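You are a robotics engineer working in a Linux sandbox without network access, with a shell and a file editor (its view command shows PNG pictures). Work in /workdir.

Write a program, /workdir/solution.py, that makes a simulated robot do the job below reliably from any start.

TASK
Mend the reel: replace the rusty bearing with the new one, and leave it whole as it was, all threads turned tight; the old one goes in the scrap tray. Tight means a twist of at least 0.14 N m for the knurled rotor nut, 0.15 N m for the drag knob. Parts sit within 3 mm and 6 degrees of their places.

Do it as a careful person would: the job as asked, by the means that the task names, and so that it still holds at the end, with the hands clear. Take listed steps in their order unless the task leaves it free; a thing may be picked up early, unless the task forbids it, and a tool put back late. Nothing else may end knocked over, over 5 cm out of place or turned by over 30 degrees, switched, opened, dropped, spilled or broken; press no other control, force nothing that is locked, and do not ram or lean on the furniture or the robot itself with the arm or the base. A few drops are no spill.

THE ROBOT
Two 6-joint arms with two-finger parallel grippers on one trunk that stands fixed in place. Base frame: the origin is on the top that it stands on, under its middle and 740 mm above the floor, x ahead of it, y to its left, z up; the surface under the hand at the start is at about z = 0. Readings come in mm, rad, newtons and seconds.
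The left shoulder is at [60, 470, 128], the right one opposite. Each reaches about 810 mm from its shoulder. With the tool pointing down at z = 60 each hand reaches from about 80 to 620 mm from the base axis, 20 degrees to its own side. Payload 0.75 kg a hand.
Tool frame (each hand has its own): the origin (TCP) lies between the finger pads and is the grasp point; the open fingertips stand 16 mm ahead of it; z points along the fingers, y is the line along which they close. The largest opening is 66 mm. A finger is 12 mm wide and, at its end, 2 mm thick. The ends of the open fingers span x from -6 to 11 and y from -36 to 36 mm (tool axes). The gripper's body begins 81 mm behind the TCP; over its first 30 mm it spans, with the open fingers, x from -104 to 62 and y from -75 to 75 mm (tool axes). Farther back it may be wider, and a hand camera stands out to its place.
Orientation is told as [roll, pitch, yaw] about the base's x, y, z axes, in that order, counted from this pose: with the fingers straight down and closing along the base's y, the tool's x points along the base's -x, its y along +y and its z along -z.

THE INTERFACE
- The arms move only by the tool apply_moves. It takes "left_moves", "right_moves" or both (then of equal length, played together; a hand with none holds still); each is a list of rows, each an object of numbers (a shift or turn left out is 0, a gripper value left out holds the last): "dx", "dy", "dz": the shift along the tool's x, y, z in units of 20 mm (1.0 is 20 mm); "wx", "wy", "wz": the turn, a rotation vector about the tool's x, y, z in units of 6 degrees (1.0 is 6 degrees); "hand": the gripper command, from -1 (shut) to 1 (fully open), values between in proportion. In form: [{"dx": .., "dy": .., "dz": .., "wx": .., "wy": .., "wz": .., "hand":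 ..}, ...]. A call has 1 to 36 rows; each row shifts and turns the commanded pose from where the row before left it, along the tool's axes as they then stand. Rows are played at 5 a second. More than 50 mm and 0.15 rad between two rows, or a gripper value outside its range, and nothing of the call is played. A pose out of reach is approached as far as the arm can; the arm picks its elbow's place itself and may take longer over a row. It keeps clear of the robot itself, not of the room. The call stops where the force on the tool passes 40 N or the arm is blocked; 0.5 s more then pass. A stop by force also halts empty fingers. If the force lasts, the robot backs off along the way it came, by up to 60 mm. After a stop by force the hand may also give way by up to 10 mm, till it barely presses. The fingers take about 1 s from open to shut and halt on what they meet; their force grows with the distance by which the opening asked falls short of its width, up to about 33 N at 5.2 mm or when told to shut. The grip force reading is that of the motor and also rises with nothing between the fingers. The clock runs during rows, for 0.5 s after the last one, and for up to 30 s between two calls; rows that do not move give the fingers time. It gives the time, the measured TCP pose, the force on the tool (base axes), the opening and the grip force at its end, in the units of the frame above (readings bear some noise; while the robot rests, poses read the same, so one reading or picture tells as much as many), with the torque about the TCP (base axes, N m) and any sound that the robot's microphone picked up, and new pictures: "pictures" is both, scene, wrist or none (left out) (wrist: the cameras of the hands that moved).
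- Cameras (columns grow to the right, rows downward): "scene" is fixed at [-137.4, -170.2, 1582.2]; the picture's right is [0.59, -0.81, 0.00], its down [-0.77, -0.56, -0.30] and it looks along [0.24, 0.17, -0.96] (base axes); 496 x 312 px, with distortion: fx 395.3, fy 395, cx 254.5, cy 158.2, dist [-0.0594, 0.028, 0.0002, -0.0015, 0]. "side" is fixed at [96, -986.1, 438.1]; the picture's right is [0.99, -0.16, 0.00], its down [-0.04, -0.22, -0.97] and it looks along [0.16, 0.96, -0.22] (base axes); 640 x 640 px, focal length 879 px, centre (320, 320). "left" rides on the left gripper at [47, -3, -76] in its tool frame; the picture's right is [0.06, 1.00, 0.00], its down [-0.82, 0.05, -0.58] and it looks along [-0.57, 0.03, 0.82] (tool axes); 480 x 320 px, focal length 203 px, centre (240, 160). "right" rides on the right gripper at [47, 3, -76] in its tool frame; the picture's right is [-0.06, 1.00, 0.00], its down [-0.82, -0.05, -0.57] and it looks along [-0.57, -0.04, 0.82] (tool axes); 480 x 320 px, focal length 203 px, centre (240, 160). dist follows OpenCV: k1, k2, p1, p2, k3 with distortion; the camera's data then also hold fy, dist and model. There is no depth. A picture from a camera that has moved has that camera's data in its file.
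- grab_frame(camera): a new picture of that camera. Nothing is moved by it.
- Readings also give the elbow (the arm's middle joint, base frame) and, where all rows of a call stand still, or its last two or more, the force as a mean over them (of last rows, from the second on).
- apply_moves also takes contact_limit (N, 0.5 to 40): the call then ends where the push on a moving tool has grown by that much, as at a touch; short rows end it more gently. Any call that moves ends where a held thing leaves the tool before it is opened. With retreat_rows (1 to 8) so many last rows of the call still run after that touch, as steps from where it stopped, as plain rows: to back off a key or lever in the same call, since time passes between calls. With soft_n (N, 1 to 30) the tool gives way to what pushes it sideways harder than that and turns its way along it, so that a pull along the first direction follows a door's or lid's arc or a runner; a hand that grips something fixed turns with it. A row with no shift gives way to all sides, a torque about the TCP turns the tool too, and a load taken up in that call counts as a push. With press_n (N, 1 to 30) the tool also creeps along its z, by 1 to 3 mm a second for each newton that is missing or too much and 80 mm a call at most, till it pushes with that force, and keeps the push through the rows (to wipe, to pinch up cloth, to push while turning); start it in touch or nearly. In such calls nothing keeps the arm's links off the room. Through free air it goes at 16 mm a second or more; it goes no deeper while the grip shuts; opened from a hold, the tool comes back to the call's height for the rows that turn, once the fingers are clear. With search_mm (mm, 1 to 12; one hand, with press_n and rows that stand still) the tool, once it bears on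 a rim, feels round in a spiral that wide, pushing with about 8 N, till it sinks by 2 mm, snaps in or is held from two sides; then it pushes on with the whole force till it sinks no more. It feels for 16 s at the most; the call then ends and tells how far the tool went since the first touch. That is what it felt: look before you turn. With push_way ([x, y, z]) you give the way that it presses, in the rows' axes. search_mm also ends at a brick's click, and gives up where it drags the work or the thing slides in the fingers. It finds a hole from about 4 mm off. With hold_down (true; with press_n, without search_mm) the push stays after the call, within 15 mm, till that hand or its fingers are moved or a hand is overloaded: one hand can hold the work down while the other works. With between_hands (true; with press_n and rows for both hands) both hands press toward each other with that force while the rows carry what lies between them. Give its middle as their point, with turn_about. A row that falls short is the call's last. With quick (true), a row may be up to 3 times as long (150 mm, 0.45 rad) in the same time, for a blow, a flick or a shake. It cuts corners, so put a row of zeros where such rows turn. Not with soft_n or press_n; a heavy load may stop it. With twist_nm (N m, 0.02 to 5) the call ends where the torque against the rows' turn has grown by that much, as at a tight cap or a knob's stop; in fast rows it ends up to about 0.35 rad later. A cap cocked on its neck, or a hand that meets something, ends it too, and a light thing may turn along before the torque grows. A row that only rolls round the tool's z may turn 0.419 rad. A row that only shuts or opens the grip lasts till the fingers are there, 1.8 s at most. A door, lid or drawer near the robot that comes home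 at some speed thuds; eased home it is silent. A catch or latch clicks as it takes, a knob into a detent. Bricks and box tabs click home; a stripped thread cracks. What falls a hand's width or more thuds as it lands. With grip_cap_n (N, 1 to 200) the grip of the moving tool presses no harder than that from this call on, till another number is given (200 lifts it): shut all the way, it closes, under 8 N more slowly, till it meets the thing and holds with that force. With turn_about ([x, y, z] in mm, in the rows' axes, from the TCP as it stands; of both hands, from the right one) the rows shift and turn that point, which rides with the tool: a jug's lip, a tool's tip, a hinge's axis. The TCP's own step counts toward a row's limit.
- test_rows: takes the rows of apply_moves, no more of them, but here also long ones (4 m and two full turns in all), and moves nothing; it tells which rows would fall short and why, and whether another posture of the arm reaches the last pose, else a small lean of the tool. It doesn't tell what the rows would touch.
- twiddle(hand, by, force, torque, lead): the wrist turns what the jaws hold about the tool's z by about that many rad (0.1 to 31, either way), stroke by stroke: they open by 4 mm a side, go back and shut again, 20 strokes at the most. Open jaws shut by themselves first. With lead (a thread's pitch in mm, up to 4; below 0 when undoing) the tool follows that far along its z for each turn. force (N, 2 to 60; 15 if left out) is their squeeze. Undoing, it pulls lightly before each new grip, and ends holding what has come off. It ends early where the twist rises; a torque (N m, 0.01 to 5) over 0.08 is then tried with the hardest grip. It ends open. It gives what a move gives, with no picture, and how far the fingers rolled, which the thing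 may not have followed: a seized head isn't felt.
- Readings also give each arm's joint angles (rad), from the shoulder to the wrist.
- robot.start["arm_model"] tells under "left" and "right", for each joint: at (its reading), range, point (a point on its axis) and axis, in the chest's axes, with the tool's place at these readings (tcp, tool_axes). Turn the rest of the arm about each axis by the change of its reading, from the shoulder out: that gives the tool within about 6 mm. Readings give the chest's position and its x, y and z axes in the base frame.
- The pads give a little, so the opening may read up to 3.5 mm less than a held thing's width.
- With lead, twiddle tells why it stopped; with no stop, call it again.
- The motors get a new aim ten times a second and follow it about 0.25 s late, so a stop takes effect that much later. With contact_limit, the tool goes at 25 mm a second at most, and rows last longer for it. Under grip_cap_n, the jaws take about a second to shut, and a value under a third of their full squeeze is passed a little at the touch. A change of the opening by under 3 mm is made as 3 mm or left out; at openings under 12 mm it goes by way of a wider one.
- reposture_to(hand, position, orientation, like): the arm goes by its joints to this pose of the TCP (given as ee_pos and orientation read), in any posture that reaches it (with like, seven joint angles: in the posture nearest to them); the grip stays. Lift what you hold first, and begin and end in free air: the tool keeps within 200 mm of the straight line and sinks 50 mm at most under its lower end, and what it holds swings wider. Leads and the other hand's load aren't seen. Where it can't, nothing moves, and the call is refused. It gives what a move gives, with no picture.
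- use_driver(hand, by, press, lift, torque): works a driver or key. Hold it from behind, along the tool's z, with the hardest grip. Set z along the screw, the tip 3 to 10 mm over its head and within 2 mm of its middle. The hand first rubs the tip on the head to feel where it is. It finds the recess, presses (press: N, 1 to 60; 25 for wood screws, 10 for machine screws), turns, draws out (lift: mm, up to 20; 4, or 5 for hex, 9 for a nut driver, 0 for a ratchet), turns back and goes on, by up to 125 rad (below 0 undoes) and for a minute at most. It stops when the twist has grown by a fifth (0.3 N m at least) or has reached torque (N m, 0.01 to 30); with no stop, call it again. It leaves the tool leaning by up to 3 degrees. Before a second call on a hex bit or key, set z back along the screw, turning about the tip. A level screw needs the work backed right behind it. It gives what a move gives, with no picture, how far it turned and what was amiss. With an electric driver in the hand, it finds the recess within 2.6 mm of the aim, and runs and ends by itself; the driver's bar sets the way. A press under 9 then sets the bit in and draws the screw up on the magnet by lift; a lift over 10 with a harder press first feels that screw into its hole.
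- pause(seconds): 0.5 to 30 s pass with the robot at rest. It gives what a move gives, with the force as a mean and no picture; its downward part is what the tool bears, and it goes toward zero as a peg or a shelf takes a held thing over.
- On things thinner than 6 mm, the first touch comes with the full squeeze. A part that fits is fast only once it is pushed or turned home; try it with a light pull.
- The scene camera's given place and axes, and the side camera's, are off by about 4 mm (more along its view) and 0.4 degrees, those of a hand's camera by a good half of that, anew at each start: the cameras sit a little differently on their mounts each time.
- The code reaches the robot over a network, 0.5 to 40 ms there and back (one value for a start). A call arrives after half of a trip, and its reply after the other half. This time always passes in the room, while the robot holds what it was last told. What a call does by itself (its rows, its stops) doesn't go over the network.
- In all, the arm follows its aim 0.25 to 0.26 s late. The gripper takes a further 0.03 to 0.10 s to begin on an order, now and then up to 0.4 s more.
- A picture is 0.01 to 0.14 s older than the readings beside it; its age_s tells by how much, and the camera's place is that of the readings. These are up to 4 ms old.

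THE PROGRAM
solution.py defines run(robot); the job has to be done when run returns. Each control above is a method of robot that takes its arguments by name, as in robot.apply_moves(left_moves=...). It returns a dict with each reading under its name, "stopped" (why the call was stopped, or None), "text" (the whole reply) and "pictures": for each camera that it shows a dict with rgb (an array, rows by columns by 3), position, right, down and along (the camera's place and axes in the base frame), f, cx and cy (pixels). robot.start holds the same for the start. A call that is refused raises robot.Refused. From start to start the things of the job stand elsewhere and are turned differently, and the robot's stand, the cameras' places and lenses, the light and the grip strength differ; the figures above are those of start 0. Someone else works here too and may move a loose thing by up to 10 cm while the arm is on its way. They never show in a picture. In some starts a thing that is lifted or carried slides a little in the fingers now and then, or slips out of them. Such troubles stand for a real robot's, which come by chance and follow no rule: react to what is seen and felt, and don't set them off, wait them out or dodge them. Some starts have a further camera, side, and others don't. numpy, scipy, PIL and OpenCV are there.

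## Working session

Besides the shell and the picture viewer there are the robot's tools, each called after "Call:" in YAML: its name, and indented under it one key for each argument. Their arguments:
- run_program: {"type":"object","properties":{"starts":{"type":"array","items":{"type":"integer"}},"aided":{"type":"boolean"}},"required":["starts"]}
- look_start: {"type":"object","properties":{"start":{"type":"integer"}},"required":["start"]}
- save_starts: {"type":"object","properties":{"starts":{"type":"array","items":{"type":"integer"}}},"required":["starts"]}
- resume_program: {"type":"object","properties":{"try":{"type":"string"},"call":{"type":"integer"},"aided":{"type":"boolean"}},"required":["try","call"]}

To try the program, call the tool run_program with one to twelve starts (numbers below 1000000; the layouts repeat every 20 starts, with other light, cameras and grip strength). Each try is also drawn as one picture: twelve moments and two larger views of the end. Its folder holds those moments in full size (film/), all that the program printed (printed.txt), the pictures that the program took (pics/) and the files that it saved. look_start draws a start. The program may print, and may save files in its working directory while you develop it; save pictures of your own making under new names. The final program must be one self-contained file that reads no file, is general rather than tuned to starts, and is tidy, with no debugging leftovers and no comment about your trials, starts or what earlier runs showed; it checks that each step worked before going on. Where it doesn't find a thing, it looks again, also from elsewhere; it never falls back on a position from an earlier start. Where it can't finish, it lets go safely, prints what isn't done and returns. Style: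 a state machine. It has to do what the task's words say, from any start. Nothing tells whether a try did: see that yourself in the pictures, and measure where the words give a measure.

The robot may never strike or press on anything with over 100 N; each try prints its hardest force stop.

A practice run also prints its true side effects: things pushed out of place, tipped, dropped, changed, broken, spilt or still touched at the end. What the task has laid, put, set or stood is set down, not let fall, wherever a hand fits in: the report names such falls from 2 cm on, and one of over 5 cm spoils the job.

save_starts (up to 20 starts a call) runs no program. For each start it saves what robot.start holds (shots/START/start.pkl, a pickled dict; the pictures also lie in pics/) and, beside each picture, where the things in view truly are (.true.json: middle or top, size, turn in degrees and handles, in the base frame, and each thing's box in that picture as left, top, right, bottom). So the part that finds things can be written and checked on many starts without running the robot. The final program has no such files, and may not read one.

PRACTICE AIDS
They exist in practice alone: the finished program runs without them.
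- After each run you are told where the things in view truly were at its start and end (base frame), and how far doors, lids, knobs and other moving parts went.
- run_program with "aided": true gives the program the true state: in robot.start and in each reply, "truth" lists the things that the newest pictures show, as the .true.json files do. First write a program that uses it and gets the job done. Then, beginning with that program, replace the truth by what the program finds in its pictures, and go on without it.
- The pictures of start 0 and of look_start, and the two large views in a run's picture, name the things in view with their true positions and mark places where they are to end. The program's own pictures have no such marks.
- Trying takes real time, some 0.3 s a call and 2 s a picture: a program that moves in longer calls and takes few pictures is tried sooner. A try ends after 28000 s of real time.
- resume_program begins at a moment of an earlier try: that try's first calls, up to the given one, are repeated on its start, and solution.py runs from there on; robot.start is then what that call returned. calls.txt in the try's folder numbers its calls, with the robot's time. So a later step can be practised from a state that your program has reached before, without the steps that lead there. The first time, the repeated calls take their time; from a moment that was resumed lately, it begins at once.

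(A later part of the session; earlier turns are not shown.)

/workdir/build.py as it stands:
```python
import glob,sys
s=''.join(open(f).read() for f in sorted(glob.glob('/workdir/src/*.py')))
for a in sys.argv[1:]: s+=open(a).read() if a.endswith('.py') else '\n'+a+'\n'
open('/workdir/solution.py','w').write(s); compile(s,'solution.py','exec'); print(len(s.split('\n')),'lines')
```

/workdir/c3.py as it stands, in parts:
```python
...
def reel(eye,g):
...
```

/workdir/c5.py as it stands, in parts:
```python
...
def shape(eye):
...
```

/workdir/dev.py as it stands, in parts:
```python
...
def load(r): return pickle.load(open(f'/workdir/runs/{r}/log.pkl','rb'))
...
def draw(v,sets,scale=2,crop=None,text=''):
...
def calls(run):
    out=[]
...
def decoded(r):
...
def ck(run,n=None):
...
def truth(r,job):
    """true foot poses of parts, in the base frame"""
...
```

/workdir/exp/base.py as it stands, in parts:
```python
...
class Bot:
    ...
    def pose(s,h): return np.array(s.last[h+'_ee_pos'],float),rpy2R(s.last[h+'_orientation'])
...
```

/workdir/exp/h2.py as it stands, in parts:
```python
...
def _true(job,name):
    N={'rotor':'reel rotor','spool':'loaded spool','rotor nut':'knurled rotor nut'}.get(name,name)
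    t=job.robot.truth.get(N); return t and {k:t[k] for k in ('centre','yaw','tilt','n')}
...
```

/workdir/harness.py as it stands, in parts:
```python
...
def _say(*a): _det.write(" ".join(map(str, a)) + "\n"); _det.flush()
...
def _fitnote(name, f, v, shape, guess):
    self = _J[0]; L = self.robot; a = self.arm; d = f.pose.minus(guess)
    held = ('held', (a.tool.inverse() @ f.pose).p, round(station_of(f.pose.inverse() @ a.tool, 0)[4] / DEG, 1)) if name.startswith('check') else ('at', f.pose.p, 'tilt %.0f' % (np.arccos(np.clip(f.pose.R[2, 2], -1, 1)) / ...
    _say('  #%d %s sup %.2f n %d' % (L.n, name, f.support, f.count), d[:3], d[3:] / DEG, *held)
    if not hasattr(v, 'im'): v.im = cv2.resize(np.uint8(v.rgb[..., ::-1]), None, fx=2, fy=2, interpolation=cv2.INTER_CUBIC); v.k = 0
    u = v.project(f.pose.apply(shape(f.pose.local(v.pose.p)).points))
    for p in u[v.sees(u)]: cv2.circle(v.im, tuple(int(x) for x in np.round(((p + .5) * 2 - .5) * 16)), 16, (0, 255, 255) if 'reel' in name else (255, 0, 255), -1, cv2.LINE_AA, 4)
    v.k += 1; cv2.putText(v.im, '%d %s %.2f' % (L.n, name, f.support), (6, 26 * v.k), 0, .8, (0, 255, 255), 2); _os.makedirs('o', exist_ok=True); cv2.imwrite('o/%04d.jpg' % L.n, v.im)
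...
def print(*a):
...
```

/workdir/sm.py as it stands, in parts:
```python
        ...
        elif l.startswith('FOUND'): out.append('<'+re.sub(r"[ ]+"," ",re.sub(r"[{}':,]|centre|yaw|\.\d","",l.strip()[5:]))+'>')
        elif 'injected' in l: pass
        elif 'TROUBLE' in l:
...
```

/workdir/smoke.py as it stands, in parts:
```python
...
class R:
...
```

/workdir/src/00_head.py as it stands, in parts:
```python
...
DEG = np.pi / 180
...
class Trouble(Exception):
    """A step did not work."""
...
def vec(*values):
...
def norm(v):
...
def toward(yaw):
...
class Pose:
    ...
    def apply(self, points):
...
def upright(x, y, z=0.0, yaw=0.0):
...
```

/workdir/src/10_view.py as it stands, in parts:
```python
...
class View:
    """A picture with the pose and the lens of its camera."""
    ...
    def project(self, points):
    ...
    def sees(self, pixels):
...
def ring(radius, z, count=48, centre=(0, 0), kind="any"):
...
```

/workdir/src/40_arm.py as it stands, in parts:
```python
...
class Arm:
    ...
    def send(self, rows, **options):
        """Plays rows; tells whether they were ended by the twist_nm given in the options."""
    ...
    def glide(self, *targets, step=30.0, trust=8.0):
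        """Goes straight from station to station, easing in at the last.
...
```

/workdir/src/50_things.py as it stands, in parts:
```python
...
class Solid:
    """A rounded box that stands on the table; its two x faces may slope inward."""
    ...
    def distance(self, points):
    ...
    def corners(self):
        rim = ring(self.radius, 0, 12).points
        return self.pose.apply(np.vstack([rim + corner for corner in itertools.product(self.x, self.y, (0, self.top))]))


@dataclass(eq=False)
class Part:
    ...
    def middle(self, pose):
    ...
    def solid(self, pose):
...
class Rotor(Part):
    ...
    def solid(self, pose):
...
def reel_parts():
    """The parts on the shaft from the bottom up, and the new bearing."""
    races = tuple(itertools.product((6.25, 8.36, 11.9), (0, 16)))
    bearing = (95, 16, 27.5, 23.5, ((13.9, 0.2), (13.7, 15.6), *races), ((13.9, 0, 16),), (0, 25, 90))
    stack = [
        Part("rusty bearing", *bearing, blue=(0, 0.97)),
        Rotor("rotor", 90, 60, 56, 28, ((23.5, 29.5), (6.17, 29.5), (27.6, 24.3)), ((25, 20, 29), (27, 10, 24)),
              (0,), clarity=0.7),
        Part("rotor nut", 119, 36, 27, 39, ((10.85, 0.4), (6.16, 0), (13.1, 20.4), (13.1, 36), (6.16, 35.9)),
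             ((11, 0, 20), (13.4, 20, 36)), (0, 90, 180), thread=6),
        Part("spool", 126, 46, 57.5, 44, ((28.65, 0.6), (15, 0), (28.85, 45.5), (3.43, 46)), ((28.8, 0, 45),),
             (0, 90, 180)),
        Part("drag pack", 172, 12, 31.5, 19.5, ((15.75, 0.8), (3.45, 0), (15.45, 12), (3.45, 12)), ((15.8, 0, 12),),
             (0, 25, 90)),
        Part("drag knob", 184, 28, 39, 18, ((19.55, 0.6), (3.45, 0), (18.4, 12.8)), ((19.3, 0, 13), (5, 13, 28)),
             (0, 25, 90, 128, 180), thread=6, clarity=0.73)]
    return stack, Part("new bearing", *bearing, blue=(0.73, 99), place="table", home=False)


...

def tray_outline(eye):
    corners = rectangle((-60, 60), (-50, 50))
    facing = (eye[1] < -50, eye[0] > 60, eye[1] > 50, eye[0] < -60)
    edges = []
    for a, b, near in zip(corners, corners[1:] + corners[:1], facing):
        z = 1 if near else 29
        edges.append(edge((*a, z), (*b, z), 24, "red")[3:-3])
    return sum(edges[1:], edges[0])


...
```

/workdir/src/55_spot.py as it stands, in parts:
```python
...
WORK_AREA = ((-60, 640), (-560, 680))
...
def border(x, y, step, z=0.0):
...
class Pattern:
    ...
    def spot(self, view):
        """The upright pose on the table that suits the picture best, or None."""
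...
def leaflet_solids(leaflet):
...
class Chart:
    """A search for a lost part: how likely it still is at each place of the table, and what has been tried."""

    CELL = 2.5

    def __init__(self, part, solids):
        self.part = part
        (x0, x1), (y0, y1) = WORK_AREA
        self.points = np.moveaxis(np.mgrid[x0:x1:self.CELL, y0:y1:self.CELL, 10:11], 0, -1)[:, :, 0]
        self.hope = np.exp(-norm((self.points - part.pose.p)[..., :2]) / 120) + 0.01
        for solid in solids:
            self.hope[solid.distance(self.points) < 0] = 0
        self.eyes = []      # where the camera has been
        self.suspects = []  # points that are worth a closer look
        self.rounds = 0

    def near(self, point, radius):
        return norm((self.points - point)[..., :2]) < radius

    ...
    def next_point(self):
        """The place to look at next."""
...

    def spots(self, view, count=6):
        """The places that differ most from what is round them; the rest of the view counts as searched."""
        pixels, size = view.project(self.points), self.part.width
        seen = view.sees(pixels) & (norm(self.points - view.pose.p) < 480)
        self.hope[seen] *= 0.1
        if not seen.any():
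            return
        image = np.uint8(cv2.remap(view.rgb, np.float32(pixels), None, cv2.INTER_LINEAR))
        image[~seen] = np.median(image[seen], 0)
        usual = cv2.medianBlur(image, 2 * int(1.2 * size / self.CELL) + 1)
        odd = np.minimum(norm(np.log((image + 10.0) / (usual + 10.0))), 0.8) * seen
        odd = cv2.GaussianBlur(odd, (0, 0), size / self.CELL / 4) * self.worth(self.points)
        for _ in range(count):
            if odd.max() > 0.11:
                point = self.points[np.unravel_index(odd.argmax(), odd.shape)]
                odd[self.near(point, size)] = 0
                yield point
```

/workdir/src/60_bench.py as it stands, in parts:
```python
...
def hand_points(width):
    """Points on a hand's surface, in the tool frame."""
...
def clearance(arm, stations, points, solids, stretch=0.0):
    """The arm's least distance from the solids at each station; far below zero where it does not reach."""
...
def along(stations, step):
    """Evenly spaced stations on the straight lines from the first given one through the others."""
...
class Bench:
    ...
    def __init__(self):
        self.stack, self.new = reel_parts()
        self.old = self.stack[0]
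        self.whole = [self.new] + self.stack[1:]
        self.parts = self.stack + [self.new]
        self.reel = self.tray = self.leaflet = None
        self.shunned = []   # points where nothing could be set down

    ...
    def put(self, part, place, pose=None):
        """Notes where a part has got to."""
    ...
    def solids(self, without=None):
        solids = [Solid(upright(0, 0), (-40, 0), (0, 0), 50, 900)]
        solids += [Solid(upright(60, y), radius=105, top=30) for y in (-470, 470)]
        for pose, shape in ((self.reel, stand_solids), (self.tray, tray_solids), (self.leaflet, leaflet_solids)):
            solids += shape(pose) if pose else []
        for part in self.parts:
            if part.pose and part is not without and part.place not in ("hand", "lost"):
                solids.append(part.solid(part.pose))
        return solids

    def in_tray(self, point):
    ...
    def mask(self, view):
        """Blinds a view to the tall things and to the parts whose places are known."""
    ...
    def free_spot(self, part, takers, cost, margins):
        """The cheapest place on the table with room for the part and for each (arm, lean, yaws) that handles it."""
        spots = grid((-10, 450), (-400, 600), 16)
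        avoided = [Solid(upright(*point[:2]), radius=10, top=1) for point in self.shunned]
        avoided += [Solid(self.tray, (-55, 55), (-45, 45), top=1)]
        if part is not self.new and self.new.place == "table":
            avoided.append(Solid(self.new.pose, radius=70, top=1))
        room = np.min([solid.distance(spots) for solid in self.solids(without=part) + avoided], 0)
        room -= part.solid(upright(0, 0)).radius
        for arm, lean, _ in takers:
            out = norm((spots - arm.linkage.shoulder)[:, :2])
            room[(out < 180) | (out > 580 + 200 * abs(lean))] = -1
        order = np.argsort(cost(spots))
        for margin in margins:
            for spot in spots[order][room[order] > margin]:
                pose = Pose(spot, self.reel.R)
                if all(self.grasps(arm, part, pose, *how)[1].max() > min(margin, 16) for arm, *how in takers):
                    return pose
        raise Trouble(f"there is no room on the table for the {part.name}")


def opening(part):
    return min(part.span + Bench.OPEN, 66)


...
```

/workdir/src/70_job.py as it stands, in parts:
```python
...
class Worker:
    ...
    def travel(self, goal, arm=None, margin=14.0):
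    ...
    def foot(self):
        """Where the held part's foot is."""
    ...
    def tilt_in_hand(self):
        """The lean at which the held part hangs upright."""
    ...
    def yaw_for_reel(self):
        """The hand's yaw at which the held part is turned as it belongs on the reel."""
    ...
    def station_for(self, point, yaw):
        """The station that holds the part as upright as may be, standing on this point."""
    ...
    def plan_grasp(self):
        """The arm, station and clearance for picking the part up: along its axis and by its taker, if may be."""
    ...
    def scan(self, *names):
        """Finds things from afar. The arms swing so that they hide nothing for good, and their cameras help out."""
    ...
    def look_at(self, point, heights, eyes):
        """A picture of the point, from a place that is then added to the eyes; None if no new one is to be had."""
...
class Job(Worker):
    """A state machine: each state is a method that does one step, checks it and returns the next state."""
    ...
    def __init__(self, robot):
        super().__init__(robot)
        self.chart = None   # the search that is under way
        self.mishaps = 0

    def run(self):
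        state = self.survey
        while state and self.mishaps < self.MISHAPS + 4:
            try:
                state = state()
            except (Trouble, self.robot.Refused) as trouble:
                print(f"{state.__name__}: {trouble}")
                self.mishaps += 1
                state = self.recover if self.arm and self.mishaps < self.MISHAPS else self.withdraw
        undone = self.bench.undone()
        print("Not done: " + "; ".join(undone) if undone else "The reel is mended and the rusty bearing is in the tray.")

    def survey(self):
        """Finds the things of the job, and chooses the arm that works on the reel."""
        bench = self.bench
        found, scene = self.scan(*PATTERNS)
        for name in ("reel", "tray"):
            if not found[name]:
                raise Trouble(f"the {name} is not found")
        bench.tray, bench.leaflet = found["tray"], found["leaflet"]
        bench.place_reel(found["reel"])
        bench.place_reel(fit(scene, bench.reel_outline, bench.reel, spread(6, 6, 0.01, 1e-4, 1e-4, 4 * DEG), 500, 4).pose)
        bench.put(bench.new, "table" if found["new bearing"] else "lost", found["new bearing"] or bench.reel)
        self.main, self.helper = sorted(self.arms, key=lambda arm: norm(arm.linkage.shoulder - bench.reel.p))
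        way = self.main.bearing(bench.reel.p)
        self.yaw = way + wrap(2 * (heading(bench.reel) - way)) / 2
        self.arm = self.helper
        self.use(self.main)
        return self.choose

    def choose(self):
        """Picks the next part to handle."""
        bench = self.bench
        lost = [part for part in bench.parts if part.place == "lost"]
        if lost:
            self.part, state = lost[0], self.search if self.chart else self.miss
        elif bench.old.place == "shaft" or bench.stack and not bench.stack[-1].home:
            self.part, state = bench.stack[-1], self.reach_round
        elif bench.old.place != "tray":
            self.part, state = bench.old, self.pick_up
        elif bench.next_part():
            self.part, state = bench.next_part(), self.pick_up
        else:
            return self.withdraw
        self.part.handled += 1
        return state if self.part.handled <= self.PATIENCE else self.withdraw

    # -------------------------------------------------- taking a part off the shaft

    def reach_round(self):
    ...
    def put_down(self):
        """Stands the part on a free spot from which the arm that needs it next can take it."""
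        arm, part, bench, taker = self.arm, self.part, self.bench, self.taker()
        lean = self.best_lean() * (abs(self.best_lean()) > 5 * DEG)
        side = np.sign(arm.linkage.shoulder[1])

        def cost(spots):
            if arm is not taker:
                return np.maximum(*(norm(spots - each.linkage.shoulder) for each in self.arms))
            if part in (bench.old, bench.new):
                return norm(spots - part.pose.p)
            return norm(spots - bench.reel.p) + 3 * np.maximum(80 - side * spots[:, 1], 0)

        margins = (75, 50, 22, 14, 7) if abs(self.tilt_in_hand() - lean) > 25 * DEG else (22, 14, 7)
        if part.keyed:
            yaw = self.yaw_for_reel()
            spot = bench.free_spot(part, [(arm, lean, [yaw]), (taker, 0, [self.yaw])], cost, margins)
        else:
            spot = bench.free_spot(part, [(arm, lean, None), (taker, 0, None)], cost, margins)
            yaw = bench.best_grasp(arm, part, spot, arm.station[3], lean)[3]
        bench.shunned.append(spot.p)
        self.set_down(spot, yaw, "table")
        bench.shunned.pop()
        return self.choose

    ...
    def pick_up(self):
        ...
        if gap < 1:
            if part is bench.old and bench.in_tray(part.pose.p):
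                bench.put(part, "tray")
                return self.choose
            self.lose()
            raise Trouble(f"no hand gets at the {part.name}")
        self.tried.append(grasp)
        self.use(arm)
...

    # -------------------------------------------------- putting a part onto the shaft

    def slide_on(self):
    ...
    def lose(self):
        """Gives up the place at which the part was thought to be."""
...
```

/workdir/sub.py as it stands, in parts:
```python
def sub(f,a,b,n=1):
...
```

View /workdir/v/a.jpg

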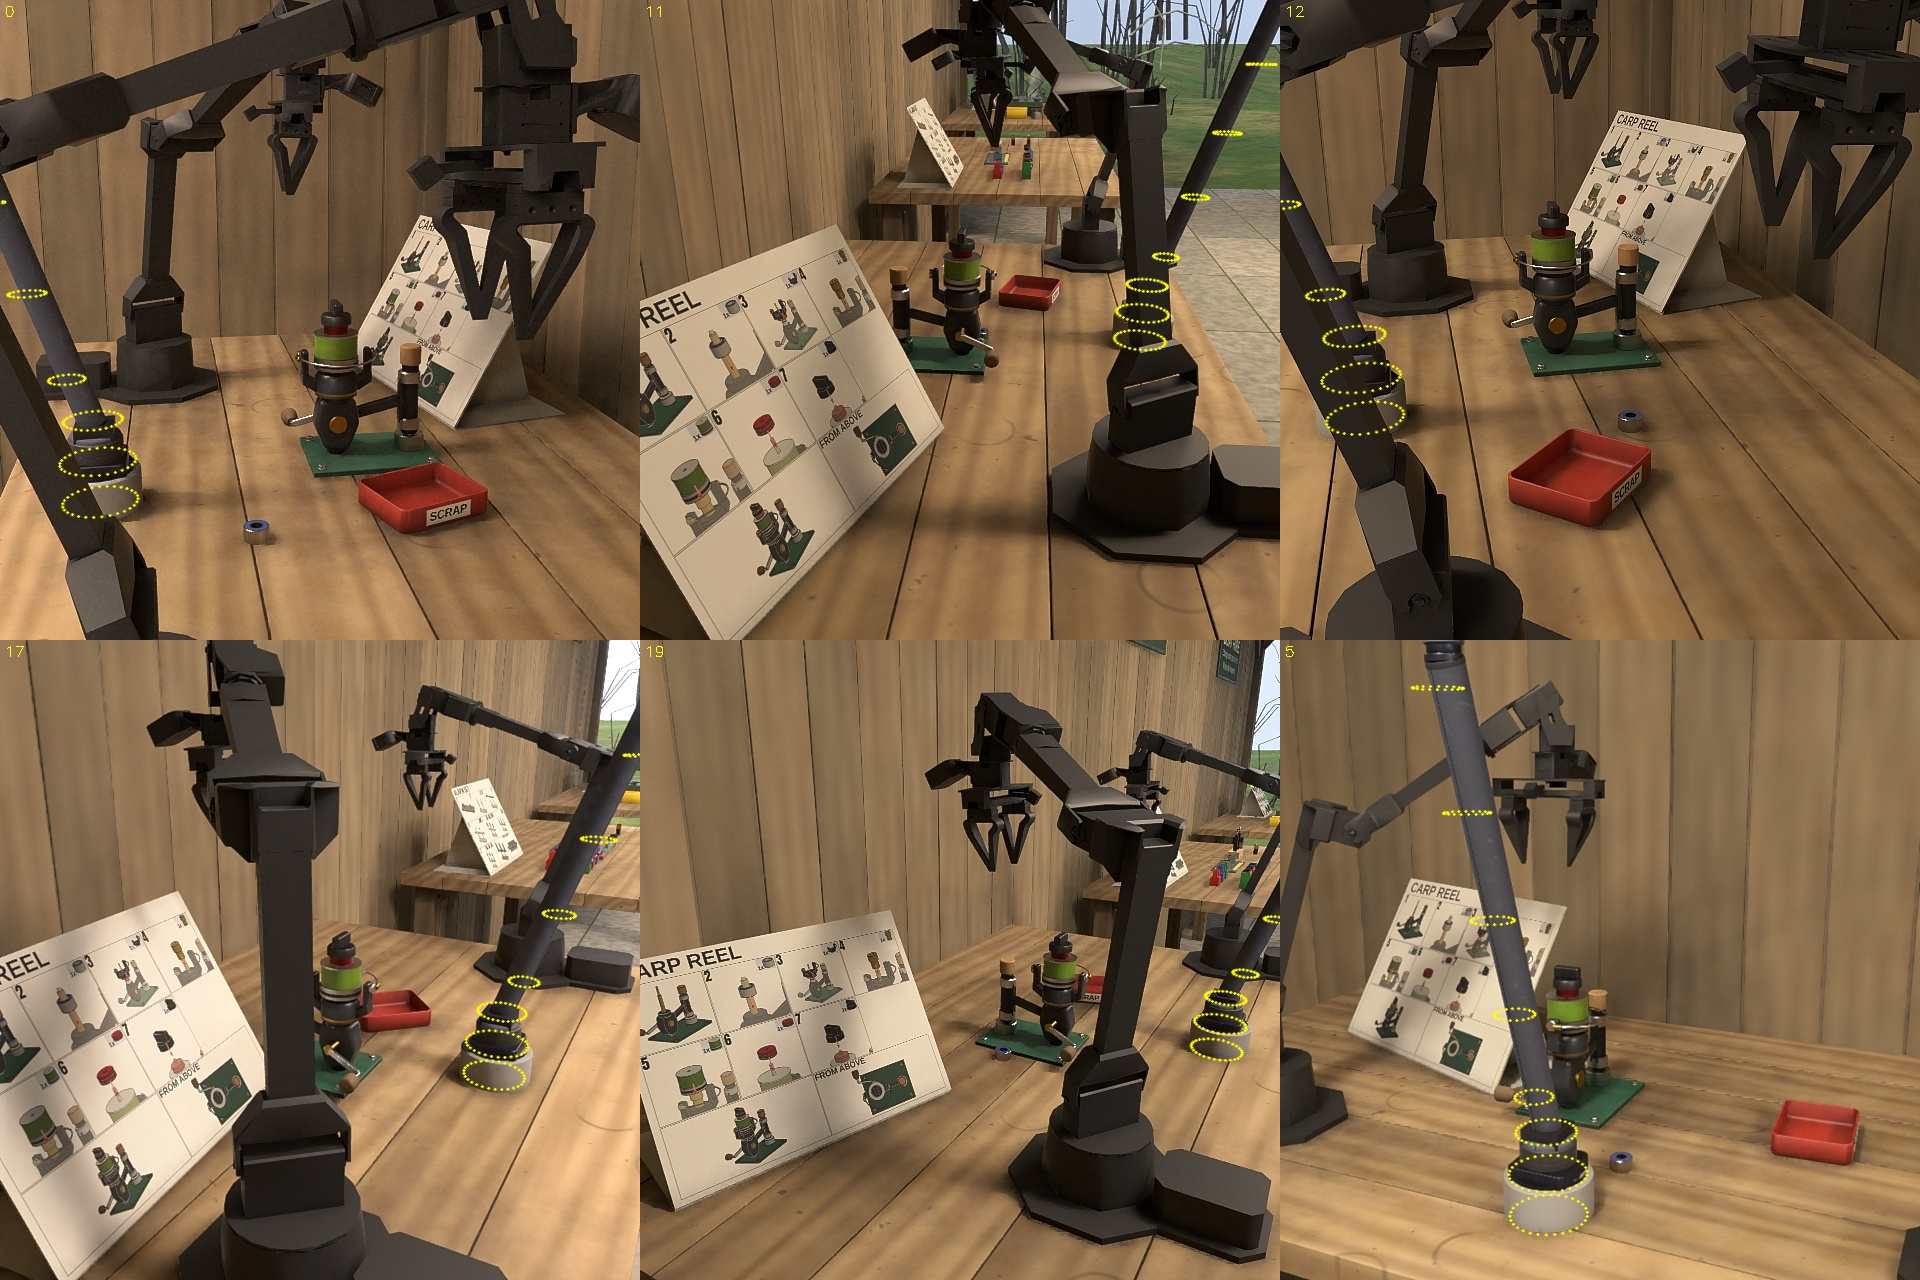

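```bash
cd /workdir; cat > m2.py <<'E'
from dev import *
ims=[]
for s in (0,3,7,11,14,18):
    st=pickle.load(open(f'shots/{s}/start.pkl','rb')); v=View(st['pictures']['scene'])
    P=border((-150,640),(-650,700),20)
    ims.append(draw(v,[v.project(P)],1,text=str(s)))
    print(v.rgb.shape,v.pose.p,v.focal)
h=max(i.shape[0] for i in ims); w=max(i.shape[1] for i in ims)
ims=[np.pad(i,((0,h-i.shape[0]),(0,w-i.shape[1]),(0,0))) for i in ims]
cv2.imwrite('v/a.jpg',np.vstack([np.hstack(ims[:3]),np.hstack(ims[3:])]))
E
python m2.py
```

```text
(312, 496, 3) [-137.4 -170.2 1582.2] [395.3 395. ]
(312, 496, 3) [ -84.2   -7.4 1232.3] [352.7 352.4]
(312, 496, 3) [   9.3   94.  1223. ] [361.1 360.9]
(312, 496, 3) [-247.8   42.9 1261.9] [366.2 366. ]
(312, 496, 3) [-250.7  120.2 1560.6] [395.3 395. ]
(312, 496, 3) [ -23.5 -211.9 1282.1] [331.  330.8]
```

View /workdir/v/a.jpg

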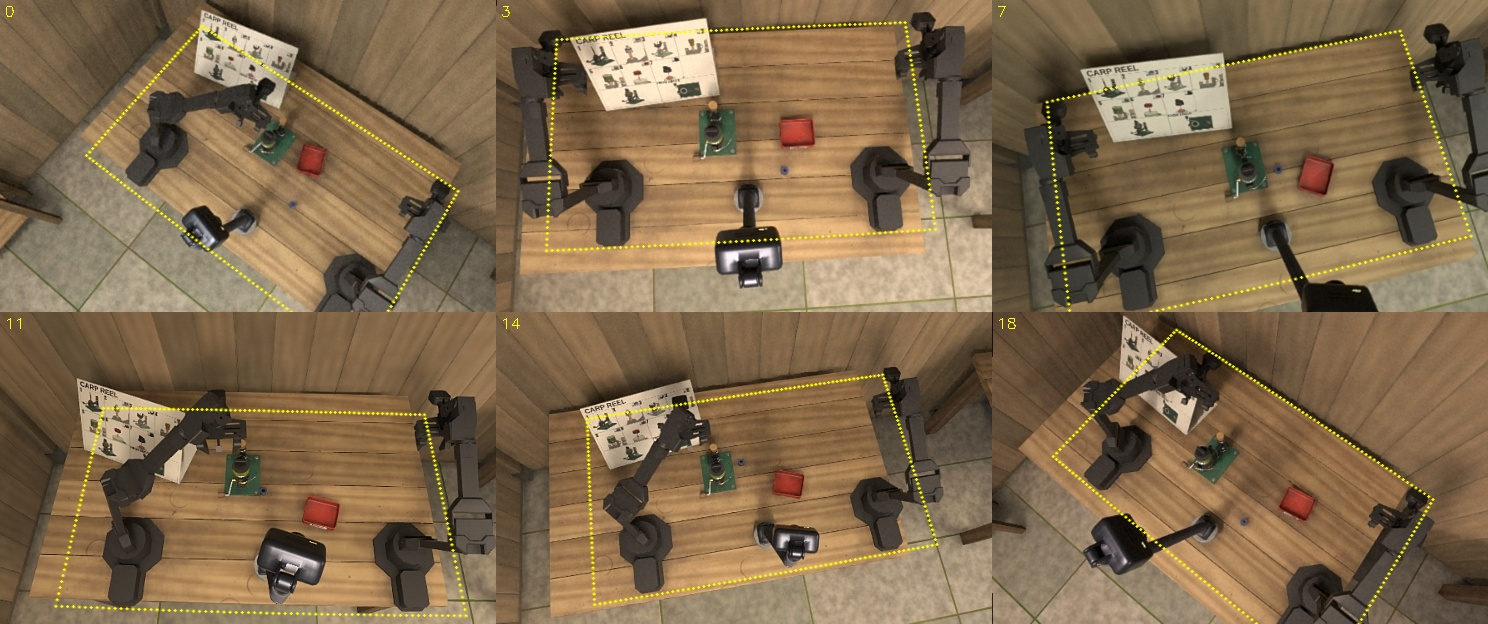

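```bash
cd /workdir; cp -r src old/src_024; python - <<'E'
from sub import sub
sub('50_things.py','''        rim = ring(self.radius, 0, 12).points
        return self.pose.apply(np.vstack([rim + corner for corner in itertools.product(self.x, self.y, (0, self.top))]))
''','''        rim = ring(self.radius, 0, 12).points
        corners = [(x, y, z) for z in (0, self.top) for x in self.x + vec(z, -z) * self.slopes for y in self.y]
        return self.pose.apply(np.vstack([rim + corner for corner in corners]))
''')
sub('50_things.py','''def tray_outline(eye):''','''def robot_solids():
    """The trunk's foot, its joint and its pole, which leans back; and each arm's plate, drum and box."""
    solids = [Solid(upright(0, 0), radius=50, top=55), Solid(upright(0, 0), radius=34, top=105),
              Solid(upright(27, 0), radius=22, top=600, slopes=(-0.36, 0.36))]
    for y in (-470, 470):
        solids += [Solid(upright(60, y), radius=105, top=30), Solid(upright(60, y), (-190, -60), (-35, 35), 15, 60)]
    return solids


def tray_outline(eye):''')
sub('50_things.py',"each arm's plate, drum and box","each arm's plate and the box behind it")
sub('60_bench.py','''        solids = [Solid(upright(0, 0), (-40, 0), (0, 0), 50, 900)]
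        solids += [Solid(upright(60, y), radius=105, top=30) for y in (-470, 470)]
''','''        solids = robot_solids()
''')
sub('60_bench.py','''        self.shunned = []   # points where nothing could be set down''','''        self.shunned = []   # the places on which nothing is to be set down''')
sub('60_bench.py','''        avoided = [Solid(upright(*point[:2]), radius=10, top=1) for point in self.shunned]
        avoided += [Solid(self.tray, (-55, 55), (-45, 45), top=1)]
        if part is not self.new and self.new.place == "table":
            avoided.append(Solid(self.new.pose, radius=70, top=1))
''','''        avoided = self.shunned + [Solid(self.tray, (-55, 55), (-45, 45))]
        avoided += [patch(other.pose.p, 70) for other in self.parts
                    if other is not part and other.place == "table" and (other is self.new or other.pose.R[2, 2] < 0.9)]
''')
sub('60_bench.py','''def opening(part):''','''def patch(point, radius):
    return Solid(upright(*point[:2]), radius=radius)


def opening(part):''')
sub('70_job.py','bench.shunned.append(spot.p)','bench.shunned.append(patch(spot.p, 10))')
sub('55_spot.py','''    CELL = 2.5

    def __init__(self, part, solids):
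        self.part = part
        (x0, x1), (y0, y1) = WORK_AREA
        self.points = np.moveaxis(np.mgrid[x0:x1:self.CELL, y0:y1:self.CELL, 10:11], 0, -1)[:, :, 0]
''','''    CELL = 2.5

    def __init__(self, part, solids):
        self.part = part
        self.points = np.moveaxis(np.mgrid[-170:640:self.CELL, -560:680:self.CELL, 10:11], 0, -1)[:, :, 0]
''')
sub('55_spot.py','''        self.rounds = 0

''','''        self.rounds = 0
        self.compared = False

''')
sub('55_spot.py','''    def spots(self, view, count=6):''','''    def compare(self, before, after):
        """Raises the hope where a fixed camera's second view differs from its first over about the part's size."""
        pixels, size = after.project(self.points), self.part.width / self.CELL
        change = cv2.remap(np.log((after.rgb + 10) / (before.rgb + 10)), np.float32(pixels), None, cv2.INTER_LINEAR)
        change *= (before.sees(pixels) & after.sees(pixels))[..., None]
        change = norm(cv2.GaussianBlur(change, (0, 0), size / 4) - cv2.GaussianBlur(change, (0, 0), size))
        self.hope += 300 * np.maximum(change - 0.1, 0)
        self.compared = True

    def spots(self, view, count=6):''')
sub('70_job.py','''        self.chart = None   # the search that is under way
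''','''        self.scene = None   # the table from above, as it was at first
        self.chart = None   # the search that is under way
''')
sub('70_job.py','''        self.main, self.helper = sorted(''','''        bench.mask(scene)
        self.scene = scene
        self.main, self.helper = sorted(''')
sub('70_job.py','''            return self.withdraw
        view = self.look_at(chart.next_point()''','''            return self.withdraw
        if chart.rounds >= 2 and not chart.compared:
            _, scene = self.scan()
            self.bench.mask(scene)
            chart.compare(self.scene, scene)
        view = self.look_at(chart.next_point()''')
sub('70_job.py','''            if part is bench.old and bench.in_tray(part.pose.p):
                bench.put(part, "tray")
                return self.choose
            self.lose()
            raise Trouble(f"no hand gets at the {part.name}")
        self.tried''','''            return self.make_room
        self.tried''')
sub('70_job.py','''    # -------------------------------------------------- putting a part onto the shaft
''','''    def make_room(self):
        """No hand gets at the part: a neighbour is moved away if there is one, and else it is looked at anew."""
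        part, bench = self.part, self.bench
        if part is bench.old and bench.in_tray(part.pose.p):
            bench.put(part, "tray")
            return self.choose
        for other in sorted(bench.parts, key=lambda other: other.solid(other.pose).distance(part.pose.p)):
            if other is not part and other.place == "table" and other.solid(other.pose).distance(part.pose.p) < 70:
                self.part = other
                if self.plan_grasp()[2] >= 1:
                    bench.shunned.append(patch(part.pose.p, 60))
                    return self.pick_up
        self.part = part
        self.lose()
        raise Trouble(f"no hand gets at the {part.name}")

    # -------------------------------------------------- putting a part onto the shaft
''')
E
cat > exp/h3.py <<'E'
_rng=np.random.default_rng(int(_time.time()*1000)%100000+_os.getpid())
_NAMES=['rotor']*4+['rotor nut']*2+['spool']*2+['drag knob']*2+['rusty bearing']*2+['drag pack']
_T=str(_rng.choice(_NAMES)); _n=[0]; _N=9; _TMAX=1500
Job.PATIENCE=80; Job.MISHAPS=60
def _true(job,name):
    N={'rotor':'reel rotor','spool':'loaded spool','rotor nut':'knurled rotor nut'}.get(name,name)
    t=job.robot.truth.get(N); return t and {k:t[k] for k in ('centre','yaw','tilt','n')}
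_deliver=Job.deliver; _choose=Job.choose
def _dl(job):
    a=job.arm; part=job.part
    if part.name!=_T or abs(job.tilt_in_hand())>5*DEG or a is not job.main: return _deliver(job)
    if _n[0]: _say('REGAINED',job.robot.n,_T); part.handled=0
    if _n[0]>=_N or job.robot.last['t']>_TMAX: return job.withdraw
    _n[0]+=1; b=job.bench; pts=np.vstack([hand_points(a.width),job.held.apply(part.corners())])
    for _ in range(50):
        d=toward(_rng.uniform(60,250)*DEG); r=_rng.uniform(15,170); z=_rng.uniform(70,150) if r>110 else _rng.uniform(150,215) if r>70 else 212
        yaw=job.yaw_for_reel() if part.keyed else job.yaw
        g=job.station_for(vec(*b.reel.p[:2]+r*d,z),yaw); s=_rng.choice([-1,1]); g0=g+vec(*s*30*d,0,0,0); g1=g-vec(*s*20*d,0,0,0)
        if clearance(a,along([g0,g1],8),pts,b.solids()).min()>12: break
    job.travel(g0); send=a.send
    def s2(rows,**o):
        rows=[dict(r) for r in rows]; rows[0]['hand']=min((a.width+5)/33-1,1); del a.send; return send(rows,**o)
    a.send=s2; a.glide(g1); _say('DROP',job.robot.n,part.name,job.foot()); raise Trouble('injected')
_dl.__name__='deliver'; Job.deliver=_dl
def _ch(job):
    p=[p for p in job.bench.parts if p.name==_T][0]
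    if _n[0] and not any(q.place=='lost' for q in job.bench.parts):
        job.part=p; p.handled+=1
        if p.handled>10: return job.withdraw
        if p.place=='shaft': _say('FOUND on shaft',p.pose.p); p.over; return job.reach_round
        job.bench.put(p,'table'); return job.pick_up
    return _choose(job)
_ch.__name__='choose'; Job.choose=_ch
_ins=Job.inspect
def _in2(job):
    r=_ins(job)
    if job.part.place=='table': _say('FOUND',job.part.name,job.part.middle(job.part.pose),'tilt %.0f'%(np.arccos(np.clip(job.part.pose.R[2,2],-1,1))/DEG),'true',_true(job,job.part.name))
    return r
_in2.__name__='inspect'; Job.inspect=_in2
_wd=Job.withdraw
def _wd2(job):
    _say('FOUND at last', _T, _true(job,_T)); return _wd(job)
_wd2.__name__='withdraw'; Job.withdraw=_wd2
_cmp=Chart.compare
def _cmp2(ch,a,b):
    h=ch.hope.copy(); _cmp(ch,a,b); d=(ch.hope-h)/300+.1; out=[]
    for _ in range(5):
        i=np.unravel_index(d.argmax(),d.shape)
        if d[i]>.1001: out.append((ch.points[i][:2].round(),round(float(d[i]),2))); d[ch.near(ch.points[i],40)]=0
    _say('  changes',out); _pk.dump((a.rgb,a.blind,b.rgb,b.blind),open('cmp%d.pk'%_J[0].robot.n,'wb'))
Chart.compare=_cmp2
E
cat sm.py smoke.py; sed -n 1,90p src/00_head.py
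```

```text
import sys,re,glob
for d in sorted(glob.glob('/workdir/runs/%s*/detail.txt'%sys.argv[1])):
    print('==',d.split('/')[-2],end=' '); out=[]; last=None; hot=0; seen={}
    for l in open(d):
        if l.startswith('#'):
            w=l.split(); name=w[2][:6]
            if name in ('recove','miss','lose'): hot=6
            if hot>0 and name not in ('delive','recove','lose','unscre','screw_','tighte','let_go') or name=='withdr':
                if name==last and name=='search': out[-1]+='+'
                else: out.append(w[0][1:]+':'+name+('('+w[-1][:4]+')' if w[2] in('reach_round','pick_up','miss') else ''))
                last=name
                if name not in ('search','inspec'): hot-=1
        elif l.startswith('DROP'): out.append('\n   '+l.strip()[:170])
        elif l.startswith('FOUND'): out.append('<'+re.sub(r"[ ]+"," ",re.sub(r"[{}':,]|centre|yaw|\.\d","",l.strip()[5:]))+'>')
        elif 'injected' in l: pass
        elif 'TROUBLE' in l:
            m=l.split('TROUBLE')[1].split('|')[0].split('; the comm')[0].split('(the read')[0]; seen[m]=seen.get(m,0)+1
            if seen[m]<3: out.append('\n   !'+l.split()[0]+m)
            else: out.append('!')
        elif 'Error' in l or 'File' in l: out.append('\n'+l)
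    print(' '.join(out)[:1800])
"""Replays the replies of an earlier try to solution.py, to catch crashes."""
import pickle,runpy,os,sys,cv2
os.makedirs('/tmp/smoke',exist_ok=True); os.chdir('/tmp/smoke')
f=open('/workdir/runs/022_start26/log.pk','rb')
def nxt():
    n,name,k,r=pickle.load(f); r=dict(r); r['pictures']={c:dict(p,rgb=cv2.imdecode(p['rgb'],1)) for c,p in r['pictures'].items()}; return n,r
class R:
    class Refused(Exception): pass
    start=nxt()[1]
    def __getattr__(s,name):
        def g(**k):
            n,r=nxt()
            if n>=24: print('smoke ok'); os._exit(0)
            return r
        return g
runpy.run_path('/workdir/solution.py')['run'](R())
"""Replaces the rusty bearing of a spinning reel and puts the reel together again.

Lengths are in mm, angles in rad, forces in N. Poses are in the base frame.
"""
import itertools
from dataclasses import dataclass, field

import cv2
import numpy as np
from scipy.spatial.transform import Rotation

DEG = np.pi / 180
UP = np.array([0.0, 0.0, 1.0])
TOOL_DOWN = np.diag([-1.0, 1.0, -1.0])


class Trouble(Exception):
    """A step did not work."""


# ---------------------------------------------------------------- geometry

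def vec(*values):
    return np.array(values, float)


def norm(v):
    return np.linalg.norm(v, axis=-1)


def rot(v):
    return cv2.Rodrigues(np.asarray(v, float))[0]


def rotvec(matrix):
    return Rotation.from_matrix(matrix).as_rotvec()


def skew(v):
    return np.cross(np.eye(3), v)


def wrap(angle):
    return (angle + np.pi) % (2 * np.pi) - np.pi


def toward(yaw):
    return vec(np.cos(yaw), np.sin(yaw))


def spread(*sigmas):
    return np.diag(np.square(sigmas))


@dataclass
class Pose:
    p: np.ndarray
    R: np.ndarray = field(default_factory=lambda: np.eye(3))

    def __matmul__(self, other):
        return Pose(self.p + self.R @ other.p, self.R @ other.R)

    def inverse(self):
        return Pose(-self.p @ self.R, self.R.T)

    def apply(self, points):
        return points @ self.R.T + self.p

    def local(self, points):
        return (points - self.p) @ self.R

    def moved(self, twist):
        """Shifted by twist[:3] and turned about its own origin by twist[3:], in outer axes."""
        return Pose(self.p + twist[:3], rot(twist[3:]) @ self.R)

    def minus(self, other):
        return np.r_[self.p - other.p, rotvec(self.R @ other.R.T)]


def upright(x, y, z=0.0, yaw=0.0):
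    return Pose(vec(x, y, z), rot(UP * yaw))


def tool_pose(position, yaw, lean=0.0):
    """Fingers down; a lean above 0 tips the hand's body away from where its camera looks."""
    return Pose(np.array(position, float), rot(UP * yaw) @ rot([0, -lean, 0]) @ TOOL_DOWN)
```

```bash
cd /workdir; python build.py harness.py exp/h3.py && python -u smoke.py | tail -3; python - <<'E'
from dev import *
job=ck('024_start46',300); b=job.bench
for s in b.solids()[:5]: print(s.corners().min(0),s.corners().max(0))
print(leaflet_solids(b.leaflet)[0].corners()[::12])
p=b.parts[1]; print(b.free_spot(b.old,[(job.main,0,None),(job.helper,0,None)],lambda s:norm(s-b.reel.p),(22,14,7)).p)
c=Chart(p,b.solids()); st=[decoded(r) for n,name,k,r in calls('024_start46')[:12] if 'scene' in r['pictures']]
v=[View(r['pictures']['scene']) for r in st]; b.mask(v[-1]); c.compare(v[-2],v[-1]); print(c.hope.max(),c.next_point())
E
```

```text
2107 lines
smoke ok
[-50. -50.   0.] [50. 50. 55.]
[-34. -34.   0.] [ 34.  34. 105.]
[-211.  -22.    0.] [ 49.  22. 600.]
[ -45. -575.    0.] [ 165. -365.   30.]
[-145. -520.    0.] [  15. -420.   60.]
[[392.67 238.98   0.  ]
 [464.73 652.76   0.  ]
 [582.81 205.87   0.  ]
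 [654.86 619.65   0.  ]
 [533.06 214.54 268.  ]
 [605.11 628.31 268.  ]
 [543.21 212.77 268.  ]
 [615.26 626.54 268.  ]]Traceback (most recent call last):
  File "<stdin>", line 5, in <module>
  File "/workdir/src/60_bench.py", line 185, in free_spot
    room = np.min([solid.distance(spots) for solid in self.solids(without=part) + avoided], 0)
                   ^^^^^^^^^^^^^^
AttributeError: 'numpy.ndarray' object has no attribute 'distance'
```

```bash
cd /workdir; python - <<'E'
from dev import *
job=ck('024_start46',300); b=job.bench; b.shunned=[]
p=b.parts[1]; print(b.free_spot(b.old,[(job.main,0,None),(job.helper,0,None)],lambda s:norm(s-b.reel.p),(22,14,7)).p)
c=Chart(p,b.solids()); st=[decoded(r) for n,name,k,r in calls('024_start46')[:12] if 'scene' in r['pictures']]
v=[View(r['pictures']['scene']) for r in st]; b.mask(v[-1]); c.compare(v[-2],v[-1]); print(c.hope.max(),c.next_point())
E
```

```text
[164.48  28.57   0.  ]
389.27798294318075 [ 75.  677.5  10. ]
```

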